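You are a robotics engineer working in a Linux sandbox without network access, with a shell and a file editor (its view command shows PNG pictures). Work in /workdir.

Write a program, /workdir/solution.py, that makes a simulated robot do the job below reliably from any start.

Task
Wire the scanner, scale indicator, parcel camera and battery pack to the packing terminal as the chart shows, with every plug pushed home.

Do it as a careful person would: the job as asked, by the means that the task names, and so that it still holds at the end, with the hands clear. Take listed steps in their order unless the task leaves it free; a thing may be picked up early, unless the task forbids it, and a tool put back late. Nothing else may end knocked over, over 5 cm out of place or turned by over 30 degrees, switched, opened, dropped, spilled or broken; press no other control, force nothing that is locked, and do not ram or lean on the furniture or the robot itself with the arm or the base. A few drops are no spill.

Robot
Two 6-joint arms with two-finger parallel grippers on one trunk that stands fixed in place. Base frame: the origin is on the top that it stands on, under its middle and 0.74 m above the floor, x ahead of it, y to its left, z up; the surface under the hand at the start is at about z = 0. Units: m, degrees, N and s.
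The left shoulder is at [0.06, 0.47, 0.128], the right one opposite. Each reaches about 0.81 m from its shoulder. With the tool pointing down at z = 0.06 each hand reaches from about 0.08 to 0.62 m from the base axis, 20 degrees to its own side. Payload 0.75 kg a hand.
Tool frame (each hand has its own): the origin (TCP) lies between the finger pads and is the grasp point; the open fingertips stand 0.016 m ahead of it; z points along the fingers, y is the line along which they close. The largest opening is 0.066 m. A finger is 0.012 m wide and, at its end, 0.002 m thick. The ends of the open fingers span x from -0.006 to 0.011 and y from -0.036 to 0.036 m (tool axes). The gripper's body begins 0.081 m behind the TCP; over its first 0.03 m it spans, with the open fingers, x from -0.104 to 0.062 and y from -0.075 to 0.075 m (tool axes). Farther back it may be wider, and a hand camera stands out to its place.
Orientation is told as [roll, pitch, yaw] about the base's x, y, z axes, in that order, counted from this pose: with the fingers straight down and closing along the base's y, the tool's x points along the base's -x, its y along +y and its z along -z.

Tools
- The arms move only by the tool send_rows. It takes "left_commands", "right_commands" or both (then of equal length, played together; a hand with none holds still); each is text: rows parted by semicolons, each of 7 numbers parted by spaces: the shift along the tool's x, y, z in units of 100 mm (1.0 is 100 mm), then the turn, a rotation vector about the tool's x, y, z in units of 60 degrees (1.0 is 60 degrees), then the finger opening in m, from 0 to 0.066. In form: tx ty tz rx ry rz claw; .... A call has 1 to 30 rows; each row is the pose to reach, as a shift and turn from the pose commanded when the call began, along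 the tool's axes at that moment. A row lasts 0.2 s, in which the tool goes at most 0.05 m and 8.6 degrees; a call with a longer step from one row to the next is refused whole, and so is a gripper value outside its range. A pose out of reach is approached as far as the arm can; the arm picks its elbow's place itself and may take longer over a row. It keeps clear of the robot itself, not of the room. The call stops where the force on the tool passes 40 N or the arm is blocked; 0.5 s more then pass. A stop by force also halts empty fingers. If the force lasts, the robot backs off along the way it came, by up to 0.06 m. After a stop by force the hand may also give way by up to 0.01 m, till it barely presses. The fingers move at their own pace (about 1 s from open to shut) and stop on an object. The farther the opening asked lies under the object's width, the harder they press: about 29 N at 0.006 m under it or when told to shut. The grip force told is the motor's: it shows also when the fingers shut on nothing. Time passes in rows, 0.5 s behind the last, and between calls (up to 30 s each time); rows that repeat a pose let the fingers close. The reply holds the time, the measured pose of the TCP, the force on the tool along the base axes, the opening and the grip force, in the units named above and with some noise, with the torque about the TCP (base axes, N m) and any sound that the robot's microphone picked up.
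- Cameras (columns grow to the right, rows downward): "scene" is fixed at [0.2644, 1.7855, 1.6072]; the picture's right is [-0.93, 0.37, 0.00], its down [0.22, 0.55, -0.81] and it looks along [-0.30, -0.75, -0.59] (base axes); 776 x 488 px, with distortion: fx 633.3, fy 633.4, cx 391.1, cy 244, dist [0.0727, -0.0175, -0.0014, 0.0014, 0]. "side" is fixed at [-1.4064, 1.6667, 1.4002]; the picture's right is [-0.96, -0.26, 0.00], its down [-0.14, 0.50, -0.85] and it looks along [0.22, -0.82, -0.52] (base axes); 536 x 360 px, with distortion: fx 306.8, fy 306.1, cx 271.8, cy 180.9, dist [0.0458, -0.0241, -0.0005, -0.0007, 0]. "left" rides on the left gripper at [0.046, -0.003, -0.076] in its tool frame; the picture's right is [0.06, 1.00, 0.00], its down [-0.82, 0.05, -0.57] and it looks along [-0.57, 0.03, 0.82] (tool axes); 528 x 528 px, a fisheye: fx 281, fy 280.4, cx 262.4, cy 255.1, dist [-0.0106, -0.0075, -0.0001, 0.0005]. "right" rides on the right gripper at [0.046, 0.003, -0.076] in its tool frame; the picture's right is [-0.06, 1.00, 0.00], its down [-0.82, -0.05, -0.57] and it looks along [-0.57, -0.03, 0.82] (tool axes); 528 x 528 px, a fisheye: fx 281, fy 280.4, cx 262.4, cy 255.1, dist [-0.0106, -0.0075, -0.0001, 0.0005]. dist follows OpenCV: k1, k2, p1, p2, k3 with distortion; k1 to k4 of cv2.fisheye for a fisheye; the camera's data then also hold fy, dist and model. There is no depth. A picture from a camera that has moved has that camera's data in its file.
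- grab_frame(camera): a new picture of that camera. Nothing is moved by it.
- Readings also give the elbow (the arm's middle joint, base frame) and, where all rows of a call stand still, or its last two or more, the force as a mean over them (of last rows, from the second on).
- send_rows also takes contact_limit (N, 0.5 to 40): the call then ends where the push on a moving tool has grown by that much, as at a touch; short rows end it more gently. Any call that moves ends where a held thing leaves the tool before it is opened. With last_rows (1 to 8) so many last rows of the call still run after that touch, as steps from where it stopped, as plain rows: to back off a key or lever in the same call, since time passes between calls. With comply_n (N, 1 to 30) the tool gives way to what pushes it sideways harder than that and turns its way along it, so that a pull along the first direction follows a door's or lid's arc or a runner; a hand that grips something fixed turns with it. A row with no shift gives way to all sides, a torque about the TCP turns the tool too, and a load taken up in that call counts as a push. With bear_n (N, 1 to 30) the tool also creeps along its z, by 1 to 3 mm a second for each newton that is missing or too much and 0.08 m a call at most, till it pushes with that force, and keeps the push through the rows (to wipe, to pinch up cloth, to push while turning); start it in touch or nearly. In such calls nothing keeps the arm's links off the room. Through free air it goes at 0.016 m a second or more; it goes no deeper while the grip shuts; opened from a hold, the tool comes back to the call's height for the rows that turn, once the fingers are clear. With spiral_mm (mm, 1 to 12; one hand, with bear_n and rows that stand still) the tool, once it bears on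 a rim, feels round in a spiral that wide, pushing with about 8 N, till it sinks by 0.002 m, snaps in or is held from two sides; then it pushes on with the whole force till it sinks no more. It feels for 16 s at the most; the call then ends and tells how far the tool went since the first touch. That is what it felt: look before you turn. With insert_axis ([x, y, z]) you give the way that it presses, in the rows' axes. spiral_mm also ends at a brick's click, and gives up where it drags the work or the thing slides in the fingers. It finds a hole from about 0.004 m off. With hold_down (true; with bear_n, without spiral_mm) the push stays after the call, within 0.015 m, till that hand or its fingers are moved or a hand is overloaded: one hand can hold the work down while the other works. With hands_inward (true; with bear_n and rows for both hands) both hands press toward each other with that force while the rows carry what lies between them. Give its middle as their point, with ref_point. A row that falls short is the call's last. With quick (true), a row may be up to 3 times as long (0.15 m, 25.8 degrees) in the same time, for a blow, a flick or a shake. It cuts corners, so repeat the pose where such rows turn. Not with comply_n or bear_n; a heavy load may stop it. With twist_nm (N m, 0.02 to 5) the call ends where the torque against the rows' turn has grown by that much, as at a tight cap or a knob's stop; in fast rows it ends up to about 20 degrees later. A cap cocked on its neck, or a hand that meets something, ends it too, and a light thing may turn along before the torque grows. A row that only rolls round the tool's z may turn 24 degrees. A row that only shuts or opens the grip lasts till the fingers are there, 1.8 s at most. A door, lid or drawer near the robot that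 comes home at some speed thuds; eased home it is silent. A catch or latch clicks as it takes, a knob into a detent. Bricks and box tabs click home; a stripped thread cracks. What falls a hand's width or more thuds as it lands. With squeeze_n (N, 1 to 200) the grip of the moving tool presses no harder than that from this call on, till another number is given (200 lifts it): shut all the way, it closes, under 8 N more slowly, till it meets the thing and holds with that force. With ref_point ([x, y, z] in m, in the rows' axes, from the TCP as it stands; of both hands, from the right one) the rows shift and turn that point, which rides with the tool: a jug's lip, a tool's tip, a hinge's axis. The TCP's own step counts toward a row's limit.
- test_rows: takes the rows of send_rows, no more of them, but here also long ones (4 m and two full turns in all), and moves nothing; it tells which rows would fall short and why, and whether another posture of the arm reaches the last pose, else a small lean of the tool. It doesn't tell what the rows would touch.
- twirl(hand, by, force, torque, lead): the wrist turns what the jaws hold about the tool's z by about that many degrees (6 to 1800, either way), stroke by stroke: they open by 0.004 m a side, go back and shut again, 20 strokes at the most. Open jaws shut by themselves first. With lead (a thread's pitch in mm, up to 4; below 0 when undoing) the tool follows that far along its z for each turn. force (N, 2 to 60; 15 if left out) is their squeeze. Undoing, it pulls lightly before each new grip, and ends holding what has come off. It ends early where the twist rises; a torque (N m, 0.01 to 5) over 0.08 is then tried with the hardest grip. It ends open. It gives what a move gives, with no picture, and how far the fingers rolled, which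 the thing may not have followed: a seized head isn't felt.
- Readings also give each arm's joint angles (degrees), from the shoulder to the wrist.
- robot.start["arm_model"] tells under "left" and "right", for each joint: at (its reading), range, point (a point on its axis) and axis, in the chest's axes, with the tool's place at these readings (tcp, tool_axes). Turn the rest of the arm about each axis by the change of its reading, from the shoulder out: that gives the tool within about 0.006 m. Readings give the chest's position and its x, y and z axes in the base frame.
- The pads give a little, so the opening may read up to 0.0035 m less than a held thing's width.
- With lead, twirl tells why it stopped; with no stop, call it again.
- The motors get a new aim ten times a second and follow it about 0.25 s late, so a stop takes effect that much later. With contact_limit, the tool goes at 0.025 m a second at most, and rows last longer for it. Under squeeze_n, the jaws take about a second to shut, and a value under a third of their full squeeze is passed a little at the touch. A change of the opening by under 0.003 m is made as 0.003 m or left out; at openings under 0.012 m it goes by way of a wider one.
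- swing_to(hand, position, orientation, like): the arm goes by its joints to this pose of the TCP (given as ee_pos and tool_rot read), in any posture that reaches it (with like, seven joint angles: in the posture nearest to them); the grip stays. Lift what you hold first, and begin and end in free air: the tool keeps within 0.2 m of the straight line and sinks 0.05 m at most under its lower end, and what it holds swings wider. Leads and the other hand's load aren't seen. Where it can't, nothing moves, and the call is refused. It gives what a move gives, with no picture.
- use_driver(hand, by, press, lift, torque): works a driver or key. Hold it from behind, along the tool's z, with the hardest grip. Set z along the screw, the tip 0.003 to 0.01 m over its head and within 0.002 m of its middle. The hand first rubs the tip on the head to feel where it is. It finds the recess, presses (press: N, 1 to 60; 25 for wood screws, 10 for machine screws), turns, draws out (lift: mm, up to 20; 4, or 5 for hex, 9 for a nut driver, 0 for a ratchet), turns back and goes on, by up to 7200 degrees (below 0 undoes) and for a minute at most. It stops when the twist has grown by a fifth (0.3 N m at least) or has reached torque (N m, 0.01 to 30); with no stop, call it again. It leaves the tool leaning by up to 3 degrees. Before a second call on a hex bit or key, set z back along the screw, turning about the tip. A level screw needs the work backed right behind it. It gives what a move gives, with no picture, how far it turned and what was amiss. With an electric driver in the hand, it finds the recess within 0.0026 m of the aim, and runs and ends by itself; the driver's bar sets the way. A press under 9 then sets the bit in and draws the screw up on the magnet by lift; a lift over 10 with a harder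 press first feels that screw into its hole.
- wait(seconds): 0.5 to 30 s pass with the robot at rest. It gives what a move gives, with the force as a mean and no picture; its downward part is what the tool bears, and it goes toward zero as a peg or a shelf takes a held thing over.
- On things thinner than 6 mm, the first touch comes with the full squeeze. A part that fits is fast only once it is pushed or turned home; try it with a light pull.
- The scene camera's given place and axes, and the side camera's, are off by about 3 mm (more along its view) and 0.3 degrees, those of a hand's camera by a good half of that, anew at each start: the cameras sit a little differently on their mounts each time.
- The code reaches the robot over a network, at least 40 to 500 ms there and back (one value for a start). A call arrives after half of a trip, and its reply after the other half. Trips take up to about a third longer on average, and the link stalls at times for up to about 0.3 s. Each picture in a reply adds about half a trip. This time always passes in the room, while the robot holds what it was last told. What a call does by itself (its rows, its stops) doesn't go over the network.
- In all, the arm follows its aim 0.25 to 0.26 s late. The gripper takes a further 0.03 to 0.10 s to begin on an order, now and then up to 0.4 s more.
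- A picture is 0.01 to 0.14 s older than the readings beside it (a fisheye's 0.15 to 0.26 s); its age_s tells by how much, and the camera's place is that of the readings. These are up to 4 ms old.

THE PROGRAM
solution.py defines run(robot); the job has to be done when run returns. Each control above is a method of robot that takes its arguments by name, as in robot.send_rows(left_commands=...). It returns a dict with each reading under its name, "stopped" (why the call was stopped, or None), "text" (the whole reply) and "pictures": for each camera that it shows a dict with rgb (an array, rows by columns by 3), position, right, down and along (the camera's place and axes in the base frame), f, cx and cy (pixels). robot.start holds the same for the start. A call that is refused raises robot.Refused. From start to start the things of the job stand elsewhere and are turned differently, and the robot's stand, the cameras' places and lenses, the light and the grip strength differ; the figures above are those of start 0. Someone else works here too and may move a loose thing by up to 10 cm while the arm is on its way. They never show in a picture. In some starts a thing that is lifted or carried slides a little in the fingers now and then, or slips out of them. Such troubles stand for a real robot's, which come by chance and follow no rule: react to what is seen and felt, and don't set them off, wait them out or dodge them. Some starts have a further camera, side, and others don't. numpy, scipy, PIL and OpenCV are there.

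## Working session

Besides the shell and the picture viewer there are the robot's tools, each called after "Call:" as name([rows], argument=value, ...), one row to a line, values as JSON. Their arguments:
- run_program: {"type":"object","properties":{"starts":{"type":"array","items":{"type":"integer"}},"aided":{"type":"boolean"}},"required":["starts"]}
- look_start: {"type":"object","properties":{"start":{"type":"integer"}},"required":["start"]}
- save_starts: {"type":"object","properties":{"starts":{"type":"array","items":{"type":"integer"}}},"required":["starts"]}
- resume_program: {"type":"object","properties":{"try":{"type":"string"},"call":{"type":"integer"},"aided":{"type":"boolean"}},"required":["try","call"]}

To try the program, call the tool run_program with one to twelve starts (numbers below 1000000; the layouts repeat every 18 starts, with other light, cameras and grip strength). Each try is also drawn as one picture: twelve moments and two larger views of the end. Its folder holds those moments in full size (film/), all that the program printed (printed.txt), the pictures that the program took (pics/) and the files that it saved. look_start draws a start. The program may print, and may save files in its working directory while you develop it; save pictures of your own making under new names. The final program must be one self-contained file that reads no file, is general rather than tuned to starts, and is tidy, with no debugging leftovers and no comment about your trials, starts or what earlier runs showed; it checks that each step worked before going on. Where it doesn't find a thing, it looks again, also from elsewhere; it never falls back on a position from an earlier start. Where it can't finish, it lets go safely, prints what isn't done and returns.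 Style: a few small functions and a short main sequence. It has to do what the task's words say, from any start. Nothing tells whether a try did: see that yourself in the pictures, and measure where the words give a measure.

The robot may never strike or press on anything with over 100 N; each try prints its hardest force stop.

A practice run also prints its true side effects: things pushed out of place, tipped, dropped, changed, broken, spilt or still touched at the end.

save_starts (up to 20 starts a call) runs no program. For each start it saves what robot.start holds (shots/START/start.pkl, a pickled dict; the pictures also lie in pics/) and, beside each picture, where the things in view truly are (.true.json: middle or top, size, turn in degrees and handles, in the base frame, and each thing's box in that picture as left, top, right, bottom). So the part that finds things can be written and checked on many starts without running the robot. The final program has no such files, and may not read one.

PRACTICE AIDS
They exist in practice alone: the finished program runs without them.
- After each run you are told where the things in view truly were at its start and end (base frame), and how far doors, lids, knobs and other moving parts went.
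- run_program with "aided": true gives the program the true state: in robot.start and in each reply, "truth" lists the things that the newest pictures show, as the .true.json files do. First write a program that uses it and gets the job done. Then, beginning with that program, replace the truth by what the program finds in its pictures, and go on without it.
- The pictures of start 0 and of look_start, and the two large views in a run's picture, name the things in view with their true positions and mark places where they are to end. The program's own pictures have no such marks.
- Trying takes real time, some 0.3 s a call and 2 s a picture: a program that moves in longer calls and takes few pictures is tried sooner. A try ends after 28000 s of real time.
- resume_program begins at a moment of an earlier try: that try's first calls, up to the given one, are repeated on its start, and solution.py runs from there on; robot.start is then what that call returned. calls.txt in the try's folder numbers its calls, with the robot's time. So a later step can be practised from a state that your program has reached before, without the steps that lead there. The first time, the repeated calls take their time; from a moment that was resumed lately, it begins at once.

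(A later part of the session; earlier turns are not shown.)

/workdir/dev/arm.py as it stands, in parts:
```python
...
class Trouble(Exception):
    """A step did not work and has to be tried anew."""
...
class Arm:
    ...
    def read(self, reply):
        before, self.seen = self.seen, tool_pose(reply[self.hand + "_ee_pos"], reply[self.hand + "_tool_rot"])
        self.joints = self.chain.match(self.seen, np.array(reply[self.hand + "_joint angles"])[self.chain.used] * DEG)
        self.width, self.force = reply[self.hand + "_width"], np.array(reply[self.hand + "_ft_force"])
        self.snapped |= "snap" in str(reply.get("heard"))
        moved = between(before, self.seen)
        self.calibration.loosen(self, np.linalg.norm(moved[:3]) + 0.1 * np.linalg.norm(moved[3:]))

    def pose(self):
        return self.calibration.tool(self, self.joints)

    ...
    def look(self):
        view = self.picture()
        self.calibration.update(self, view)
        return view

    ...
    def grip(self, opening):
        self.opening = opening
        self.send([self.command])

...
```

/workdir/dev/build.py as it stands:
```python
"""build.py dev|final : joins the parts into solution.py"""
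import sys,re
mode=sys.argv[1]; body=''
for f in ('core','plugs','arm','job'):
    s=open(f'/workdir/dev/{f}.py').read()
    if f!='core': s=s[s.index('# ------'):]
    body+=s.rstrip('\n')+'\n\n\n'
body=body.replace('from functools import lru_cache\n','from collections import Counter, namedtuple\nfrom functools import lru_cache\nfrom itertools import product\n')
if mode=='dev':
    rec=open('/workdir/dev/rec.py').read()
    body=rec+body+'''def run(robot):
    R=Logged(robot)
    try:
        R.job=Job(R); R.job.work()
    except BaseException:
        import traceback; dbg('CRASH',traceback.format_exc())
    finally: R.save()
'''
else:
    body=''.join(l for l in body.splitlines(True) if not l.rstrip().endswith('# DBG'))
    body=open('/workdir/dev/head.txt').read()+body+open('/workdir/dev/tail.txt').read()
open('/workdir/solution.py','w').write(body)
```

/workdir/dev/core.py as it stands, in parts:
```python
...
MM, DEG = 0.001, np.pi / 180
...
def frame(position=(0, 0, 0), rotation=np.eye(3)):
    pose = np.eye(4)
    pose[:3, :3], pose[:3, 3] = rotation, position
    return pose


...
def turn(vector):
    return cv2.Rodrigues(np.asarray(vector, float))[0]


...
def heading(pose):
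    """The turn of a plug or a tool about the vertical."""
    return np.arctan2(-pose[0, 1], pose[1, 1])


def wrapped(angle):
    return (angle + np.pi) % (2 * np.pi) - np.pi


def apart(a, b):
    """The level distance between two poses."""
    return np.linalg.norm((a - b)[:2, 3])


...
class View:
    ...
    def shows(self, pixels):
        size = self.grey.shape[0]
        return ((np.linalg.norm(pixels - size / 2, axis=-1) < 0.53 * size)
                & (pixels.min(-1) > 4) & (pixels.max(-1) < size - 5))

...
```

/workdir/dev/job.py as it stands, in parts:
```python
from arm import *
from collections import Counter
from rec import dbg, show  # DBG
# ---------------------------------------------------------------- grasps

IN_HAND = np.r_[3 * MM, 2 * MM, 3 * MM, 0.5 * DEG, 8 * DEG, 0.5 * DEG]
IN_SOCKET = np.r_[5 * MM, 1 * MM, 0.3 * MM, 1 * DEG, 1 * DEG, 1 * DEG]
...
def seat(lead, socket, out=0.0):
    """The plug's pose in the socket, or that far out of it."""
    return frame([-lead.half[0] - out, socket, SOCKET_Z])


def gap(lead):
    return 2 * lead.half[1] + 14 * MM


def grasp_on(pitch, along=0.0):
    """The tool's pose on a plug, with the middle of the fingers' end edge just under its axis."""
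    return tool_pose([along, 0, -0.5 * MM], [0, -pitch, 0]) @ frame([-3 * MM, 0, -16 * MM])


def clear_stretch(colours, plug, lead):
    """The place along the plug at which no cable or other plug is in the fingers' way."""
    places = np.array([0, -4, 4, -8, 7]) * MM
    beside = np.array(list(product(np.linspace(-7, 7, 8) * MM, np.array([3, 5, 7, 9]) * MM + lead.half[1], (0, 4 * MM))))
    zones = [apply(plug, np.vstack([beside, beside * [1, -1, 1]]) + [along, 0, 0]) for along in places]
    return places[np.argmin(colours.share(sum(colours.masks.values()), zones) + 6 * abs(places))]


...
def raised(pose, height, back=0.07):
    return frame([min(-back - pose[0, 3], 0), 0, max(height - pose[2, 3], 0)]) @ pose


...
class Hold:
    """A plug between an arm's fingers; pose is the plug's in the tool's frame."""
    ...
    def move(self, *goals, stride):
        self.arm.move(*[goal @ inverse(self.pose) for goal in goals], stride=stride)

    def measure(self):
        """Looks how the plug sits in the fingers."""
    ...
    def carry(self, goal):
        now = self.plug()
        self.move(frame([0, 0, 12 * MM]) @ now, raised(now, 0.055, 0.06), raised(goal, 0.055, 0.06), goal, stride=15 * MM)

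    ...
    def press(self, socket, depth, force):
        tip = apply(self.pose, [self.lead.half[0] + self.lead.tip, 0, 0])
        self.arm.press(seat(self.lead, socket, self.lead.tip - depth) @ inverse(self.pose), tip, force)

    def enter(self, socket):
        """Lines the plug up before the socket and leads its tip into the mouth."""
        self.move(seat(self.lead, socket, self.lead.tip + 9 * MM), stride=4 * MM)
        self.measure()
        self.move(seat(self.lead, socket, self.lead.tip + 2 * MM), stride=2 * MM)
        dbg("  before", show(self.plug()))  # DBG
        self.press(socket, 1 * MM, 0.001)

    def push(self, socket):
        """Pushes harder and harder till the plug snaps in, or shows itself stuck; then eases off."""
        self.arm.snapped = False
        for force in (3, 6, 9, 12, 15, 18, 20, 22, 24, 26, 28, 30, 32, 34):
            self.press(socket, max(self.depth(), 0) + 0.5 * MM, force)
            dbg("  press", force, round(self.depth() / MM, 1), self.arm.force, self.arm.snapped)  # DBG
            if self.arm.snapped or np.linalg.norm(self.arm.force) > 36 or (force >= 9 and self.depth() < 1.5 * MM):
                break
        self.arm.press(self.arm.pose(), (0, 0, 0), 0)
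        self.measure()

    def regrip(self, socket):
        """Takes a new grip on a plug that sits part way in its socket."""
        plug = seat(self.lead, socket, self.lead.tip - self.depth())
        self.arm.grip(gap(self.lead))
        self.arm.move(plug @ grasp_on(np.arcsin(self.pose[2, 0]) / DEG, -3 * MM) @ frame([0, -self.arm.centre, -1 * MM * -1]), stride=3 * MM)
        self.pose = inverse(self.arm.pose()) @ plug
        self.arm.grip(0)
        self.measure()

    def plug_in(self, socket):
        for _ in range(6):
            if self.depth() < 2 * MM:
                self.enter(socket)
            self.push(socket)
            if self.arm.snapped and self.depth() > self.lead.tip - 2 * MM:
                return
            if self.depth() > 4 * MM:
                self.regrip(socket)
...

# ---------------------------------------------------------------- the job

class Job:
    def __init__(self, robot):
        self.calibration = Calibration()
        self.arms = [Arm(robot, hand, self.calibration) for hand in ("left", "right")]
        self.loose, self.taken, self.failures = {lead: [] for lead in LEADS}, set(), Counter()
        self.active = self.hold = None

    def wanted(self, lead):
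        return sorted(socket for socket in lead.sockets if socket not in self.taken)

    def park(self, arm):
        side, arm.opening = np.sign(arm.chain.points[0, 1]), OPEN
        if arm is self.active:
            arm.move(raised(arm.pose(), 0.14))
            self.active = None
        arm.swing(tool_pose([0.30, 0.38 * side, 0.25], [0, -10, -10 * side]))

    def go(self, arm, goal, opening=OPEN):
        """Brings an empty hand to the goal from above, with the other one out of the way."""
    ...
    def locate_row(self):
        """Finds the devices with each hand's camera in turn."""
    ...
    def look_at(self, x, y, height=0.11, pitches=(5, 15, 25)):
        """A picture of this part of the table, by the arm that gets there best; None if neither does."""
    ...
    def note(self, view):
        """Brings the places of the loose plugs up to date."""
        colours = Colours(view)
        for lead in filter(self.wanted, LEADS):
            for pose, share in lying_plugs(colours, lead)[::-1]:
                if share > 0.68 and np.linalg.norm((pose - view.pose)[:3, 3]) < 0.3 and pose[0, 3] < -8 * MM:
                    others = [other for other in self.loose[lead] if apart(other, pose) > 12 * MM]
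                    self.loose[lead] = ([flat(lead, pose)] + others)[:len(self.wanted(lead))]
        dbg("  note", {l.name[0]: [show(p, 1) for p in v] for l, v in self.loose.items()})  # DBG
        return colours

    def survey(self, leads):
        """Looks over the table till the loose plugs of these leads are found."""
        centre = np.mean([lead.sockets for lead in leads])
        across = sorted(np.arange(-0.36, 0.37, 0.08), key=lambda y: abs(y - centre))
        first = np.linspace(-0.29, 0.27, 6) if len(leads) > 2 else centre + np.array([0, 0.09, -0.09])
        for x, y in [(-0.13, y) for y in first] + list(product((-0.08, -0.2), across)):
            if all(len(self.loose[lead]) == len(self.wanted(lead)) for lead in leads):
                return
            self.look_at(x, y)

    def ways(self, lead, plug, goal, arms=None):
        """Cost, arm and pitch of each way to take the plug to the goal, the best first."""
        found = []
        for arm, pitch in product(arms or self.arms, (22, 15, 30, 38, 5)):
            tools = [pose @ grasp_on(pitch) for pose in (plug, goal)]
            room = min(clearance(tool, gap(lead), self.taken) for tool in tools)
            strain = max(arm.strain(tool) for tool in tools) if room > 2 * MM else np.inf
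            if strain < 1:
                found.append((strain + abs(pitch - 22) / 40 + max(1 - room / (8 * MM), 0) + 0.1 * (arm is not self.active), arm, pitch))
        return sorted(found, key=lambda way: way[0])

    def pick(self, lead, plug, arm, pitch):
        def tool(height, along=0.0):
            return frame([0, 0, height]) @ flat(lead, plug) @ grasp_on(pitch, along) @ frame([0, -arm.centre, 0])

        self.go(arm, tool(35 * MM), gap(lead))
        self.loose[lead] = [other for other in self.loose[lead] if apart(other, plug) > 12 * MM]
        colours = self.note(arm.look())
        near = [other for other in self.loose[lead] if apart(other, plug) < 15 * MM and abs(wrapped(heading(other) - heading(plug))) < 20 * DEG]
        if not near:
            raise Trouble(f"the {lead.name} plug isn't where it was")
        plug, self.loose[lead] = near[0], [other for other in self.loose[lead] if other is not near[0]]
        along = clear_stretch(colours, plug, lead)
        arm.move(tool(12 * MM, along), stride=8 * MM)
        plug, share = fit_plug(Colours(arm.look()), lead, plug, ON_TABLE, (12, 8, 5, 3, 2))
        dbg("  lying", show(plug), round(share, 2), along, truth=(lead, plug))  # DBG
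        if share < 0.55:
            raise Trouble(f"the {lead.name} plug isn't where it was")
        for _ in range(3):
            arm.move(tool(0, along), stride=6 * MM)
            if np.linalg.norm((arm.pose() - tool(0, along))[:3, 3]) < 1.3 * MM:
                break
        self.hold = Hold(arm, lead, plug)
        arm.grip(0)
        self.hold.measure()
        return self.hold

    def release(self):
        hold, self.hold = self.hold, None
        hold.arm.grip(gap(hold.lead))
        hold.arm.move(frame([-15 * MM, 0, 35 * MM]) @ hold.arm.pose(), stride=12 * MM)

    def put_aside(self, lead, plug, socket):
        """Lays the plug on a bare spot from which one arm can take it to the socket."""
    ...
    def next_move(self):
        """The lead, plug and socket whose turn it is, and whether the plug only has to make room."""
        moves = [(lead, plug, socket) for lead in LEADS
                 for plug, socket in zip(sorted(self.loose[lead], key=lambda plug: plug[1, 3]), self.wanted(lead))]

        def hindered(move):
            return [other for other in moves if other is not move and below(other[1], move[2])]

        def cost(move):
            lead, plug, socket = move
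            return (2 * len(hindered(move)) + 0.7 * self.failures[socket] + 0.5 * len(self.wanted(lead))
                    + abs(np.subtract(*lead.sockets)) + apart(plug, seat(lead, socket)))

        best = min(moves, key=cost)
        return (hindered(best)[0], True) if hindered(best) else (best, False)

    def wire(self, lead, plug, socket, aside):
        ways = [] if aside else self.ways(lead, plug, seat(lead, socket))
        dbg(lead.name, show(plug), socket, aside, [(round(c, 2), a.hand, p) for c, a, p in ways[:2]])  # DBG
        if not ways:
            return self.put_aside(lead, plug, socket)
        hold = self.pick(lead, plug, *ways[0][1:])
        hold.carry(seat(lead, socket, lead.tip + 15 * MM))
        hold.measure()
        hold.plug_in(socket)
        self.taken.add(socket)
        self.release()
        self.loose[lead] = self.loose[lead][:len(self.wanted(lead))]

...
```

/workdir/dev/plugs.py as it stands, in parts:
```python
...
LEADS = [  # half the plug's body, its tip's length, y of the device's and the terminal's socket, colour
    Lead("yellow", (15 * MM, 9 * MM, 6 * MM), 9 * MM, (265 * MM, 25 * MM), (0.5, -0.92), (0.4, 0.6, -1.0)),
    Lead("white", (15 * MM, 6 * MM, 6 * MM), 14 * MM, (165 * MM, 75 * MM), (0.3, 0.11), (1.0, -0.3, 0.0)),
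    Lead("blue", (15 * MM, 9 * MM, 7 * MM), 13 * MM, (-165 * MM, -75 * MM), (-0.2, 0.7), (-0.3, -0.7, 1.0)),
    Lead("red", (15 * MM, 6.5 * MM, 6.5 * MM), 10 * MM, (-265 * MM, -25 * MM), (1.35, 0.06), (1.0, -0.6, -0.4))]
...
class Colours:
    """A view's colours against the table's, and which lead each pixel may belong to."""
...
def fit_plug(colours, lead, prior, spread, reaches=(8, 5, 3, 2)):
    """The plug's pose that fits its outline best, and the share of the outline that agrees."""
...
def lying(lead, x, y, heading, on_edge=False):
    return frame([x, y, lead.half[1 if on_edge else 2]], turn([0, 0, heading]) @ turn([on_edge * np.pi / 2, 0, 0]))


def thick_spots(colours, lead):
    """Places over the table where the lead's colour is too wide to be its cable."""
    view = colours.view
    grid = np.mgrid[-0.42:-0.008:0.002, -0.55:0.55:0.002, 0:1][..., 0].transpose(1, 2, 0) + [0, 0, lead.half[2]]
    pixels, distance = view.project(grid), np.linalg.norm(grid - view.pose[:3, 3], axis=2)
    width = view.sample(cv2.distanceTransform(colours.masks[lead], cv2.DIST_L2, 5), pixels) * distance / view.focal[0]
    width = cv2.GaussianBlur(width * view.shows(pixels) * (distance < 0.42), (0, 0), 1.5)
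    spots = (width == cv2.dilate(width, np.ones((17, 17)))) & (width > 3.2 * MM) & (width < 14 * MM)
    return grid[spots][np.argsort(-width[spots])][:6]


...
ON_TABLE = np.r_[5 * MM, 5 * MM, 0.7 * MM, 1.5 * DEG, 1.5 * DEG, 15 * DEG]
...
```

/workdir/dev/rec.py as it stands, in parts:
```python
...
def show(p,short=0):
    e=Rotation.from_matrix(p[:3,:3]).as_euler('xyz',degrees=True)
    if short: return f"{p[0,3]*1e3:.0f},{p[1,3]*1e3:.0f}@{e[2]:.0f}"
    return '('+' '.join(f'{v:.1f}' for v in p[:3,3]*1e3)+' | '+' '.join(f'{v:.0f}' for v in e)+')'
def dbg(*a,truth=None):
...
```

```bash
cd /workdir; grep -v -E " note | press " runs/015_start0/dbg.txt | cut -c1-170 | head -120
```

```text
26 white (-90.1 54.9 6.0 | 0 0 3) 0.075 False [(0.0, left, 22), (0.2, left, 30)] 
30   lying (-90.3 53.8 7.0 | 1 1 3) 1.0 0.0 err [ 7.1  0.2 -0.9]
33   held (-0.9 2.4 -1.3 | -0 -23 -0) 0.97 plug (-89.8 50.4 6.8 | -0 1 3) 0.0108 err [ 6.6 -0.5 -0.8]
35   held (-1.0 2.3 -1.1 | -0 -22 0) 0.98 plug (-44.3 74.7 31.1 | -0 -0 0) 0.0108 err [ 7.2  0.2 -0.2]
37   held (-1.2 2.3 -0.9 | 0 -22 0) 0.98 plug (-38.3 74.8 30.9 | -0 -0 -0) 0.0108 err [7.1 0.1 0.1]
38   before (-31.6 75.9 33.0 | -0 -0 0) 
46   held (-0.9 2.3 -1.1 | -0 -22 -0) 0.95 plug (-16.5 74.8 32.8 | 0 1 0) 0.0108 err [ 7.7 -0.2 -0.8]
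48 white (-94.8 139.2 6.0 | 0 0 3) 0.165 False [(0.0, left, 22), (0.2, left, 30)] 
52   lying (-94.7 139.5 6.8 | -0 1 3) 1.0 0.0 err [ 8.3  0.4 -0.8]
55   held (1.4 2.3 -1.2 | 0 -23 -0) 0.98 plug (-94.8 139.8 7.1 | -0 1 3) 0.0108 err [ 8.3  0.3 -1. ]
57   held (1.1 2.3 -0.9 | 0 -21 -0) 0.91 plug (-43.6 164.9 32.6 | -0 -3 -0) 0.0108 err [ 8.3  0.1 -0.7]
59   held (1.1 2.3 -1.0 | 0 -21 -0) 0.94 plug (-38.0 164.6 32.5 | -0 1 0) 0.0108 err [ 7.7  0.3 -0.4]
60   before (-31.0 164.6 31.8 | 0 0 0) 
69   held (1.3 2.3 -1.1 | 0 -21 -0) 0.92 plug (-17.0 164.6 32.3 | -0 -0 1) 0.0108 err [ 8.9  0.2 -1.3]
73   held (-3.3 2.3 -2.3 | 0 -20 -0) 0.98 plug (-16.8 164.7 32.1 | -0 -1 0) 0.0108 err [ 8.7  0.1 -1.1]
86   held (-3.0 2.3 -2.6 | 0 -21 0) 0.98 plug (-15.6 164.8 32.8 | 0 1 -0) 0.0108 err [ 8.5 -0.  -0.7]
90   held (-1.9 2.4 -2.6 | 0 -22 -0) 0.92 plug (-15.9 164.6 33.1 | 0 2 0) 0.0108 err [ 8.8  0.1 -1.1]
104   held (-2.1 2.3 -2.1 | 0 -22 0) 0.97 plug (-15.5 164.8 32.2 | -0 -0 0) 0.0108 err [ 8.5 -0.1 -0.2]
108   held (-2.4 2.3 -1.3 | 0 -22 0) 0.95 plug (-15.5 164.9 32.3 | -0 0 -0) 0.0108 err [ 8.5 -0.2 -0.3]
120   held (-2.1 2.3 -1.3 | 0 -22 0) 0.95 plug (-15.6 164.6 32.5 | -0 0 0) 0.0108 err [ 8.5  0.1 -0.4]
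124   held (-2.9 2.4 -2.1 | 0 -23 0) 0.97 plug (-15.7 165.0 32.7 | -1 1 -0) 0.0108 err [ 8.7 -0.3 -0.6]
136   held (-2.9 2.3 -1.9 | 0 -22 0) 1.0 plug (-15.5 164.6 32.5 | -0 0 1) 0.0108 err [ 8.4  0.1 -0.5]
140   held (-2.4 2.3 -2.3 | -0 -24 -0) 0.95 plug (-15.9 164.6 32.9 | 0 1 0) 0.0108 err [ 8.8  0.1 -0.9]
153   held (-2.3 2.3 -2.4 | -0 -24 -0) 0.92 plug (-16.0 164.8 32.7 | -0 0 -0) 0.0108 err [ 9.  -0.1 -0.6]
157   held (-2.7 2.4 -2.1 | 0 -24 -0) 0.92 plug (-15.9 165.0 32.8 | -0 1 -1) 0.0108 err [ 8.9 -0.3 -0.7]
157 TROUBLE the white plug doesnt go home 
158    !! send_rows None stopped in row 5 (left hand): the force on the tool passed its limit at 40 N (the readings are from after the stop); the commanded pose is now th
158   in recovery the left arm stopped: stopped in row 5 (left hand): the force on the tool passed its limit at 40 N (the readings are from after the stop); the commanded
216 blue (-109.8 -27.8 7.0 | 0 0 -26) -0.075 False [(0.0, right, 22), (0.1, left, 22)] 
220   lying (-109.8 -27.8 6.7 | 0 -0 -26) 1.0 0.0 err [ 5.9 -0.3  0.3]
225   held (1.2 0.6 -2.8 | 0 -22 0) 0.87 plug (-110.6 -28.7 7.3 | -0 0 -26) 0.0169 err [ 6.8  0.6 -0.3]
227   held (1.0 0.4 -2.9 | -0 -22 -0) 0.93 plug (-43.3 -72.8 33.1 | 0 -1 0) 0.0169 err [ 5.9 -0.6 -0.1]
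229   held (0.9 0.4 -2.8 | 0 -21 -0) 0.9 plug (-37.8 -72.7 32.1 | 0 -0 0) 0.0169 err [ 5.4 -0.7 -0.1]
230   before (-30.9 -74.2 32.2 | 0 -0 0) 
239   held (1.1 0.4 -3.0 | -0 -22 0) 0.88 plug (-14.9 -74.9 32.3 | 0 0 -0) 0.0169 err [ 5.5 -0.6 -0.3]
299 blue (-131.8 -143.4 7.0 | 0 0 -41) -0.165 False [(0.0, right, 22), (0.2, right, 30)] 
303   lying (-131.7 -143.5 7.0 | -0 0 -41) 1.0 0.0 err [5.2 0.4 0. ]
306   held (0.5 -0.1 -2.4 | -0 -23 0) 0.85 plug (-132.5 -144.7 6.9 | -0 0 -41) 0.0169 err [5.  0.6 0.1]
308   held (0.3 -0.1 -2.4 | -0 -22 1) 0.9 plug (-44.0 -165.7 32.7 | 0 -0 -1) 0.0169 err [ 4.9 -0.9  0.3]
310   held (0.2 -0.1 -2.3 | -0 -22 0) 0.93 plug (-38.2 -164.9 32.6 | 0 -0 0) 0.0169 err [ 5.2 -0.8  0.4]
311   before (-30.8 -163.7 31.3 | -0 -0 0) 
320   held (0.5 -0.2 -2.5 | -0 -22 0) 0.88 plug (-14.8 -164.8 32.2 | 1 0 0) 0.0169 err [ 4.7 -1.1 -0.2]
380 yellow (-27.4 299.2 6.0 | 0 0 -30) 0.265 False [(np.float64(0.15), left, 22), (np.float64(0.94), left, 30)] 
387   lying (-28.5 299.6 6.9 | 0 1 -29) 1.0 0.0 err [ 9.4 -0.9 -0.9]
390   held (-0.1 1.6 -1.2 | -0 -23 0) 0.93 plug (-27.9 300.3 6.7 | 0 0 -29) 0.0169 err [ 8.9 -0.6 -0.7]
392   held (-0.6 1.6 -0.1 | 0 -17 0) 1.0 plug (-39.4 264.3 28.8 | -0 -6 -0) 0.0169 err [ 8.3 -0.3  0.2]
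394   held (-0.7 1.6 -0.0 | 0 -16 0) 1.0 plug (-33.8 264.6 31.6 | -0 -0 0) 0.0169 err [ 7.7 -0.7  0.4]
395   before (-26.6 265.3 31.9 | -0 0 0) 
404   held (-0.6 1.5 -0.1 | 0 -17 -0) 1.0 plug (-14.8 264.8 32.3 | -0 0 0) 0.0169 err [ 7.7 -1.1 -0.3]
461 yellow (-69.6 221.3 6.0 | 0 0 3) 0.025 False [(0.1, left, 22), (0.3, left, 30)] 
468   lying (-69.4 221.6 6.0 | 0 -0 3) 1.0 0.0 err [ 7.  -0.5  0. ]
471   held (-0.7 1.5 -1.7 | 0 -21 -0) 0.99 plug (-69.2 223.0 5.7 | 0 -1 3) 0.0169 err [ 6.9 -0.9  0.3]
473   held (-0.7 1.5 -1.7 | 0 -18 -0) 0.99 plug (-38.9 25.2 29.9 | 0 -4 0) 0.0169 err [ 6.2 -1.3  0.1]
475   held (-0.6 1.5 -1.9 | 0 -18 -0) 1.0 plug (-32.8 25.5 31.2 | 0 0 -0) 0.0169 err [ 6.1 -1.7 -0.2]
476   before (-26.2 24.5 31.2 | -0 0 -0) 
485   held (-0.6 1.5 -1.9 | 0 -17 -0) 1.0 plug (-15.2 25.2 31.9 | -0 -1 -0) 0.0169 err [ 6.5 -1.5  0.1]
542 red (-95.2 -269.2 6.5 | 0 0 35) -0.265 False [(0.0, right, 22), (np.float64(0.36), right, 15)] 
546   lying (-96.2 -269.4 7.1 | -0 1 35) 1.0 0.0 err [ 4.8 -1.3 -0.1]
551   held (-0.5 -0.4 -1.5 | -0 -22 -0) 0.86 plug (-95.6 -268.8 6.7 | 0 0 35) 0.0119 err [ 4.2 -1.9  0.3]
553   held (-0.4 -0.2 -1.5 | 0 -21 -0) 0.95 plug (-40.0 -265.6 30.7 | -1 -1 -0) 0.0119 err [ 3.6 -1.5  0.3]
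555   held (-0.6 -0.2 -1.3 | 0 -21 -0) 0.95 plug (-34.5 -266.0 30.8 | -0 -0 -0) 0.0119 err [ 3.1 -1.2  0.2]
556   before (-27.7 -264.9 31.3 | -0 -0 0) 
569   held (0.2 -0.3 -1.9 | 0 -22 -0) 0.94 plug (-15.1 -264.7 32.8 | 0 1 -0) 0.0119 err [ 4.7 -1.6 -0.8]
629 red (-145.1 -197.4 6.5 | 0 0 33) -0.025 False [(np.float64(0.14), right, 22), (0.2, right, 30)] 
633   lying (-144.8 -197.1 6.6 | 0 1 33) 1.0 0.0 err [ 5.  -1.3  0.4]
636   held (0.7 -0.2 -1.1 | -0 -23 -0) 0.89 plug (-144.7 -197.5 7.0 | -0 1 33) 0.0119 err [ 4.8 -0.8 -0. ]
638   held (0.2 -0.2 -0.6 | 0 -21 -0) 0.97 plug (-40.9 -24.7 30.7 | 0 -2 0) 0.0119 err [ 5.2 -1.4  0.3]
640   held (0.4 -0.2 -0.8 | 0 -21 -0) 0.97 plug (-35.1 -26.1 31.0 | -0 0 -0) 0.0119 err [ 5.4 -1.1 -0. ]
641   before (-27.5 -25.4 31.1 | -0 0 0) 
651   held (0.4 -0.3 -0.8 | -0 -21 0) 0.91 plug (-14.7 -24.9 32.4 | 0 1 -0) 0.0119 err [ 6.1 -1.5 -0.4]
713   check red (-14.8 -264.6 32.4 | -0 0 -0) 1.0 err [ 4.4 -1.8 -0.4]
715   check blue (-14.7 -164.9 32.0 | 0 1 -0) 1.0 err [ 4.6 -1.5  0. ]
717   check blue (-15.1 -74.9 32.3 | 0 -0 -0) 1.0 err [ 5.6 -1.5 -0.3]
719   check red (-14.9 -24.9 32.3 | -1 0 -0) 1.0 err [ 6.2 -1.4 -0.3]
724   check yellow (-15.6 25.3 32.4 | 0 -1 -0) 1.0 err [ 6.8 -1.6 -0.4]
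726   check white (-16.6 74.9 32.4 | 0 -1 -0) 1.0 err [ 7.6 -1.3 -0.4]
728   check white (-17.5 165.0 32.2 | -2 0 -0) 0.95 err [ 7.1 -1.3 -0.2]
730   check yellow (-14.9 264.6 32.2 | 0 0 1) 1.0 err [ 7.8 -0.9 -0.2]
732 END 7 {0.165: 1} 
```

View /workdir/runs/015_start0/film.png

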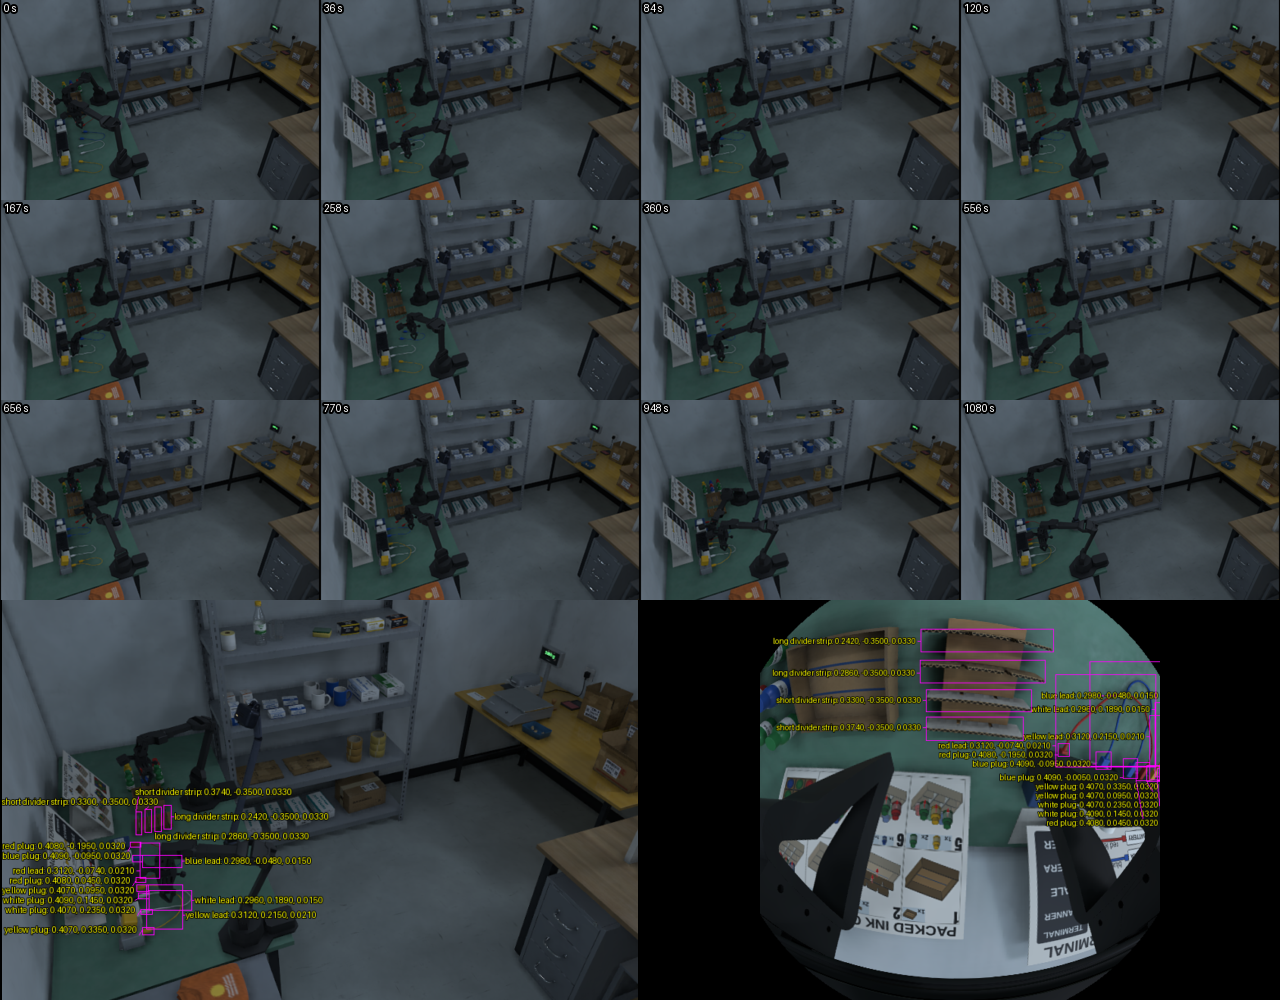

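```bash
cd /workdir; grep -E " press " runs/015_start0/dbg.txt | awk '$1<105 || ($1>556&&$1<570)' | cut -c1-100; grep -v -E " note | press | held | before | lying " runs/015_start7/dbg.txt | cut -c1-170 | head -60
```

```text
40   press 3 2.8 [-4.3  4.   2.2] False 
41   press 6 5.5 [-6.5  2.6  2.6] False 
42   press 9 8.3 [-12.2   4.5   0.8] False 
43   press 12 10.2 [-17.8   8.5   2.8] False 
44   press 15 12.9 [-21.6   7.9  -0.5] True 
62   press 3 2.6 [-5.8  2.7  1.9] False 
63   press 6 3.9 [-10.7   5.4   1.9] False 
64   press 9 6.7 [-13.2   4.4   0.3] False 
65   press 12 8.4 [-16.2   5.9   3. ] False 
66   press 15 9.6 [-22.1   8.2   2.9] False 
67   press 18 12.3 [-19.9   3.7   1.7] True 
74   press 3 12.1 [-10.    4.    1.9] False 
75   press 6 12.5 [-13.2   5.6   1.8] False 
76   press 9 12.6 [-11.7   0.5   6.7] False 
77   press 12 12.7 [-20.2   6.9   3.1] False 
78   press 15 12.9 [-21.5   5.4   2. ] False 
79   press 18 13.6 [-26.1   7.7   2.2] False 
80   press 20 13.6 [-27.2   5.4   6. ] False 
81   press 22 13.7 [-27.8   6.1   7.3] False 
82   press 24 13.7 [-34.4   8.1   6.3] False 
83   press 26 13.7 [-33.6   7.3   8.4] False 
84   press 28 13.8 [-36.8   8.9   5.9] False 
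91   press 3 12.8 [ 1.8 -4.5  1.7] False 
92   press 6 12.9 [-11.6   3.7   8.3] False 
93   press 9 12.9 [-15.    5.6   0.8] False 
94   press 12 12.9 [-18.    5.9   4.1] False 
95   press 15 13.0 [-18.9   1.2   6.8] False 
96   press 18 13.1 [-25.3   4.1   8.3] False 
97   press 20 13.1 [-25.6   6.4   6.3] False 
98   press 22 13.1 [-30.7   8.1   4.3] False 
99   press 24 13.2 [-26.4   3.5   7.5] False 
100   press 26 13.2 [-32.9   5.6   4.3] False 
101   press 28 13.4 [-31.1   2.5   6. ] False 
102   press 30 13.4 [-36.3   6.1   3.7] False 
558   press 3 2.1 [-10.3  -7.1  -0.2] False 
559   press 6 3.0 [-11.2  -5.5  -0.3] False 
560   press 9 3.4 [-16.3  -6.7   0.4] False 
561   press 12 5.0 [-14.3  -3.    1.3] False 
562   press 15 5.2 [-20.4  -6.1  -0.1] False 
563   press 18 5.8 [-22.1  -4.9   0.5] False 
564   press 20 6.1 [-23.6  -5.3   0.1] False 
565   press 22 6.7 [-25.2  -5.1   1.9] False 
566   press 24 8.8 [-26.9  -6.   -3.2] False 
567   press 26 10.7 [-34.1  -9.9  -1.3] True 
102 blue (-79.6 -19.1 7.0 | 0 0 -21) -0.075 False [(np.float64(0.01), left, 22), (0.2, left, 30)] 
197 blue (-88.7 -126.0 7.0 | 0 0 -11) -0.165 False [(0.1, right, 22), (0.3, right, 30)] 
291 white (-112.9 42.9 6.0 | 0 0 -1) 0.075 False [(0.0, left, 22), (0.2, left, 30)] 
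386 white (-109.7 131.1 6.0 | 0 0 4) 0.165 False [(0.0, left, 22), (0.2, left, 30)] 
480 red (-28.3 -254.3 6.5 | 0 0 16) -0.265 False [(0.1, right, 22), (0.3, right, 30)] 
574 yellow (-36.1 298.7 6.0 | 0 0 -20) 0.265 False [(0.0, left, 22), (np.float64(0.63), left, 30)] 
668 yellow (-66.5 216.1 6.0 | 0 0 -0) 0.025 False [(0.0, left, 22), (0.2, left, 30)] 
769   check red (-14.7 -264.8 32.2 | 1 0 1) 1.0 err [ 0.1  3.  -0.2]
771   check blue (-14.8 -165.2 31.9 | 0 1 0) 1.0 err [-0.8  3.5  0.1]
773   check blue (-15.8 -75.0 32.2 | -0 -1 -0) 1.0 err [-0.5  3.3 -0.2]
775   check red (-16.9 -27.1 31.9 | 0 -0 0) 0.14 err [   0.9 -234.8    0.1]
780   check yellow (-14.8 25.2 32.4 | -1 0 -0) 1.0 err [-2.   2.9  0.6]
782   check white (-15.9 74.9 32.5 | -0 -1 0) 1.0 err [-0.8  3.2 -0.6]
784   check white (-15.4 164.8 32.2 | -1 -0 -0) 1.0 err [-1.9  3.3 -0.2]
786   check yellow (-14.7 264.7 31.9 | 0 -0 0) 1.0 err [-3.6  3.4  0.1]
788 END 7 {} 
```

```bash
cd /workdir/dev; python - <<'E'
s=open('job.py').read()
i=s.index('    def enter(self'); j=s.index('# ---------------------------------------------------------------- the job')
s=s[:i]+'''    def enter(self, socket):
        """Lines the plug up before the socket and leads its tip into the mouth."""
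        self.move(seat(self.lead, socket, self.lead.tip + 9 * MM), stride=4 * MM)
        self.measure()
        self.move(seat(self.lead, socket, self.lead.tip + 2 * MM), stride=2 * MM)
        dbg("  before", show(self.plug()))  # DBG
        self.arm.snapped = False
        self.press(socket, 1 * MM, 0.001)

    def push(self, socket):
        """Pushes harder and harder till the plug has snapped in and goes no deeper, or shows itself stuck."""
        with suppress(Trouble):
            for force in (3, 6, 9, 12, 15, 18, 21, 24, 26, 28, 30, 32, 34, 37, 40):
                before = self.depth()
                self.press(socket, max(before, 0) + 0.5 * MM, force)
                depth = self.depth()
                dbg("  press", force, round(depth / MM, 1), self.arm.force, self.arm.snapped)  # DBG
                at_end = depth > self.lead.tip - 1.2 * MM and depth < before + 0.3 * MM
                if self.arm.snapped and (at_end or depth > self.lead.tip + 0.3 * MM or np.linalg.norm(self.arm.force) > 34):
                    break
                if force >= 9 and depth < 1.2 * MM:
                    break
        self.arm.press(self.arm.pose(), (0, 0, 0), 0)
        self.measure()

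    def plug_in(self, socket):
        """Tries till the plug is past the socket's mouth."""
        for _ in range(5):
            self.enter(socket)
            self.push(socket)
            if self.depth() > 3 * MM:
                return
        raise Trouble(f"the {self.lead.name} plug doesn't go into its socket")


'''+s[j:]
s=s.replace('from collections import Counter\n','from collections import Counter\nfrom contextlib import suppress\nfrom itertools import permutations\n')
s=s.replace('''self.failures = {lead: [] for lead in LEADS}, set(), Counter()
''','''self.failures = {lead: [] for lead in LEADS}, set(), Counter()
        self.snapped, self.home = set(), set()
''')
s=s.replace(" < 0.3 and pose[0, 3] < -8 * MM:"," < 0.3 and on_open_table(pose[:3, 3]):")
i=s.index('    def survey(self'); j=s.index('    def ways(self')
s=s[:i]+'''    def missing(self, leads=LEADS):
        return [lead for lead in leads if len(self.loose[lead]) < len(self.wanted(lead))]

    def survey(self, leads, thorough):
        """Looks over the table till the loose plugs of these leads are found."""
        centre = np.mean([lead.sockets for lead in leads])
        places = [(-0.13, y) for y in (np.linspace(-0.29, 0.27, 6) if len(leads) > 2 else centre + np.array([0, 0.09, -0.09]))]
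        if thorough:
            across = sorted(np.arange(-0.4, 0.41, 0.08), key=lambda y: abs(y - centre))
            places += [(x, y) for y in across for x in (-0.08, -0.2)]
        for x, y in places:
            if self.missing(leads):
                self.look_at(x, y)

'''+s[j:]
i=s.index('    def pick(self'); j=s.index('    def release(self')
s=s[:i]+'''    def pick(self, lead, plug, arm, pitch):
        """Takes a loose plug from the table."""
        self.go(arm, frame([0, 0, 35 * MM]) @ plug @ grasp_on(pitch), gap(lead))
        self.loose[lead] = [other for other in self.loose[lead] if apart(other, plug) > 12 * MM]
        colours = self.note(arm.look())
        for index, other in enumerate(self.loose[lead]):
            if apart(other, plug) < 15 * MM and abs(wrapped(heading(other) - heading(plug))) < 20 * DEG:
                plug = self.loose[lead].pop(index)
                return self.take(lead, plug, arm, grasp_on(pitch, clear_stretch(colours, plug, lead)), ON_TABLE)
        raise Trouble(f"the {lead.name} plug isn't where it was")

    def take(self, lead, plug, arm, grasp, spread):
        """Lowers the hand onto a plug right below it and grips it."""
        grasp = grasp @ frame([0, -arm.centre, 0])
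        arm.move(frame([0, 0, 12 * MM]) @ plug @ grasp, stride=8 * MM)
        seen, share = fit_plug(Colours(arm.look()), lead, plug, spread, (12, 8, 5, 3, 2))
        dbg("  lying", show(seen), round(share, 2), truth=(lead, seen))  # DBG
        if share < 0.55:
            raise Trouble(f"the {lead.name} plug isn't where it was")
        goal = frame([*seen[:2, 3], plug[2, 3]], turn([0, 0, heading(seen)])) @ grasp
        for _ in range(3):
            arm.move(goal, stride=6 * MM)
            if np.linalg.norm((arm.pose() - goal)[:3, 3]) < 1.3 * MM:
                break
        self.hold = Hold(arm, lead, seen)
        arm.grip(0)
        self.hold.measure()
        return self.hold

'''+s[j:]
s=s.replace('''        moves = [(lead, plug, socket) for lead in LEADS
                 for plug, socket in zip(sorted(self.loose[lead], key=lambda plug: plug[1, 3]), self.wanted(lead))]
''','''        moves = []
        for lead, plugs in self.loose.items():
            pairings = [list(zip(plugs, sockets)) for sockets in permutations(self.wanted(lead))]
            pairs = min(pairings, key=lambda pairs: sum((plug[1, 3] - socket) ** 2 for plug, socket in pairs))
            moves += [(lead, plug, socket) for plug, socket in pairs]
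''')
i=s.index('    def wire(self')
s=s[:i]+'''    def leave_in(self, socket):
        lead = self.hold.lead
        self.taken.add(socket)
        if self.hold.arm.snapped:
            self.snapped.add(socket)
        self.loose[lead] = self.loose[lead][:len(self.wanted(lead))]
        self.release()

    def wire(self, lead, plug, socket, aside):
        ways = [] if aside else self.ways(lead, plug, seat(lead, socket))
        dbg(lead.name, show(plug), socket, aside, [(round(float(c), 2), a.hand, p) for c, a, p in ways[:2]])  # DBG
        if not ways:
            return self.put_aside(lead, plug, socket)
        hold = self.pick(lead, plug, *ways[0][1:])
        hold.carry(seat(lead, socket, lead.tip + 15 * MM))
        hold.measure()
        hold.plug_in(socket)
        self.leave_in(socket)

    def recover(self):
        """Puts down whatever the hand still holds, unless a socket has it, and lifts the hand clear."""
        hold = self.hold
        if hold:
            lead, plug, lifted = hold.lead, hold.plug(), hold.plug()[2, 3] > 18 * MM
            self.loose[lead] = []
            socket = min(lead.sockets, key=lambda socket: abs(socket - plug[1, 3]))
            if lifted and hold.depth() > 3 * MM and abs(socket - plug[1, 3]) < 4 * MM:
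                self.taken.add(socket)
            elif lifted and hold.arm.width > 8 * MM:
                spot = lying(lead, min(plug[0, 3], -0.11), plug[1, 3], heading(plug))
                with suppress(Trouble):
                    hold.move(raised(plug, 0, 0.045), raised(spot, plug[2, 3]), frame([0, 0, 3 * MM]) @ spot, stride=8 * MM)
            self.release()
        if self.active:
            self.active.move(raised(self.active.pose(), 0.09))

    def check(self, lead, socket):
        """Looks whether the plug sits home; pushes it again if it stands out, and gives the socket up if it is empty."""
        for x, y, height in ((-0.07, 0, 0.08), (-0.09, 0.015, 0.10), (-0.05, -0.015, 0.07)):
            colours = self.look_at(x, socket + y, height, (15, 25))
            plug, share = max((fit_plug(colours, lead, seat(lead, socket, out), IN_SOCKET) for out in (0, 7 * MM)), key=lambda fit: fit[1])
            dbg("  check", lead.name, show(plug), round(share, 2), truth=(lead, plug))  # DBG
            if share > 0.6:
                break
        else:
            self.taken.discard(socket)
            self.snapped.discard(socket)
            return
        out = -plug[0, 3] - lead.half[0]
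        if out < 2 * MM and socket in self.snapped:
            self.home.add(socket)
            return
        plug = seat(lead, socket, out)
        self.taken.discard(socket)
        ways = self.ways(lead, plug, seat(lead, socket))
        self.taken.add(socket)
        _, arm, pitch = ways[0]
        dbg(" push again", lead.name, socket, out)  # DBG
        self.go(arm, frame([0, 0, 35 * MM]) @ plug @ grasp_on(pitch), gap(lead))
        arm.snapped = socket in self.snapped
        hold = self.take(lead, plug, arm, grasp_on(pitch, -3 * MM), IN_SOCKET)
        hold.push(socket)
        arm.snapped |= hold.depth() > lead.tip - 1 * MM
        self.leave_in(socket)

    def advance(self):
        """Does the next thing that is to be done."""
        if self.missing():
            self.survey(self.missing(), not any(self.loose.values()))
        if any(self.loose.values()):
            (lead, plug, self.aim), aside = self.next_move()
            self.home.clear()
            return self.wire(lead, plug, self.aim, aside)
        for self.aim, lead in sorted((socket, lead) for lead in LEADS for socket in lead.sockets):
            if self.aim in self.taken - self.home:
                return self.check(lead, self.aim)
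        raise Trouble("a plug isn't to be found")

    def work(self):
        self.locate_row()
        self.aim = None
        for _ in range(60):
            if len(self.home) == 8:
                break
            try:
                self.advance()
            except Trouble as trouble:
                dbg("TROUBLE", trouble)  # DBG
                self.failures[self.aim] += 1
                if sum(self.failures.values()) > 8: break  # DBG
                self.recover()
        self.park(self.active)
        dbg("END", len(self.home), dict(self.failures))  # DBG
'''
open('job.py','w').write(s)
s=open('plugs.py').read()
s=s.replace('''def thick_spots(colours, lead):''','''def on_open_table(points):
    """Whether these places lie before the devices or beside them."""
    return (points[..., 0] < -8 * MM) | (abs(points[..., 1]) > 310 * MM)


def thick_spots(colours, lead):''')
s=s.replace("np.mgrid[-0.42:-0.008:0.002,","np.mgrid[-0.42:0.1:0.002,")
s=s.replace("view.shows(pixels) * (distance < 0.42)","view.shows(pixels) * on_open_table(grid) * (distance < 0.42)")
open('plugs.py','w').write(s)
s=open('build.py').read()
s=s.replace("from functools import lru_cache\\nfrom itertools import product\\n","from contextlib import suppress\\nfrom functools import lru_cache\\nfrom itertools import permutations, product\\n")
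open('build.py','w').write(s)
E
cat > summ.py <<'E'
"""summ.py run-prefix : one block for each try"""
import sys,glob,re
for d in sorted(sum([glob.glob(f'/workdir/runs/{p}*') for p in sys.argv[1:]],[]),key=lambda d:(d.split('/')[-1][:3],int(d.split('start')[-1]))):
    try: L=open(d+'/dbg.txt').read().split('\n')
    except Exception: print(d,'no log'); continue
    seq=[]; snaps=[]; enters=0; was=False; chk=[]; ex=[]
    for l in L:
        w=l.split()
        if len(w)<2: continue
        if w[1] in('white','blue','red','yellow'): seq.append(w[1][0]+(re.search(r'(left|right)',l).group(1)[0].upper() if re.search(r'(left|right)',l) else '~'))
        elif w[1]=='before': enters+=1; was=False
        elif w[1]=='press':
            if 'True' in l and not was: snaps.append(w[2]); was=True
        elif w[1]=='check': chk.append(re.search(r'\((\S+)',l).group(1).lstrip('-'))
        elif w[1] not in('note','held','lying'): ex.append(l[:150])
    print(d.split('/')[-1],' '.join(seq),'| enters',enters,'snaps',' '.join(snaps),'| chk',' '.join(chk))
    for l in ex[:14]: print('     ',l)
E
cd ..; python dev/build.py dev; python -c "import solution"
```

```text
(no output)
```

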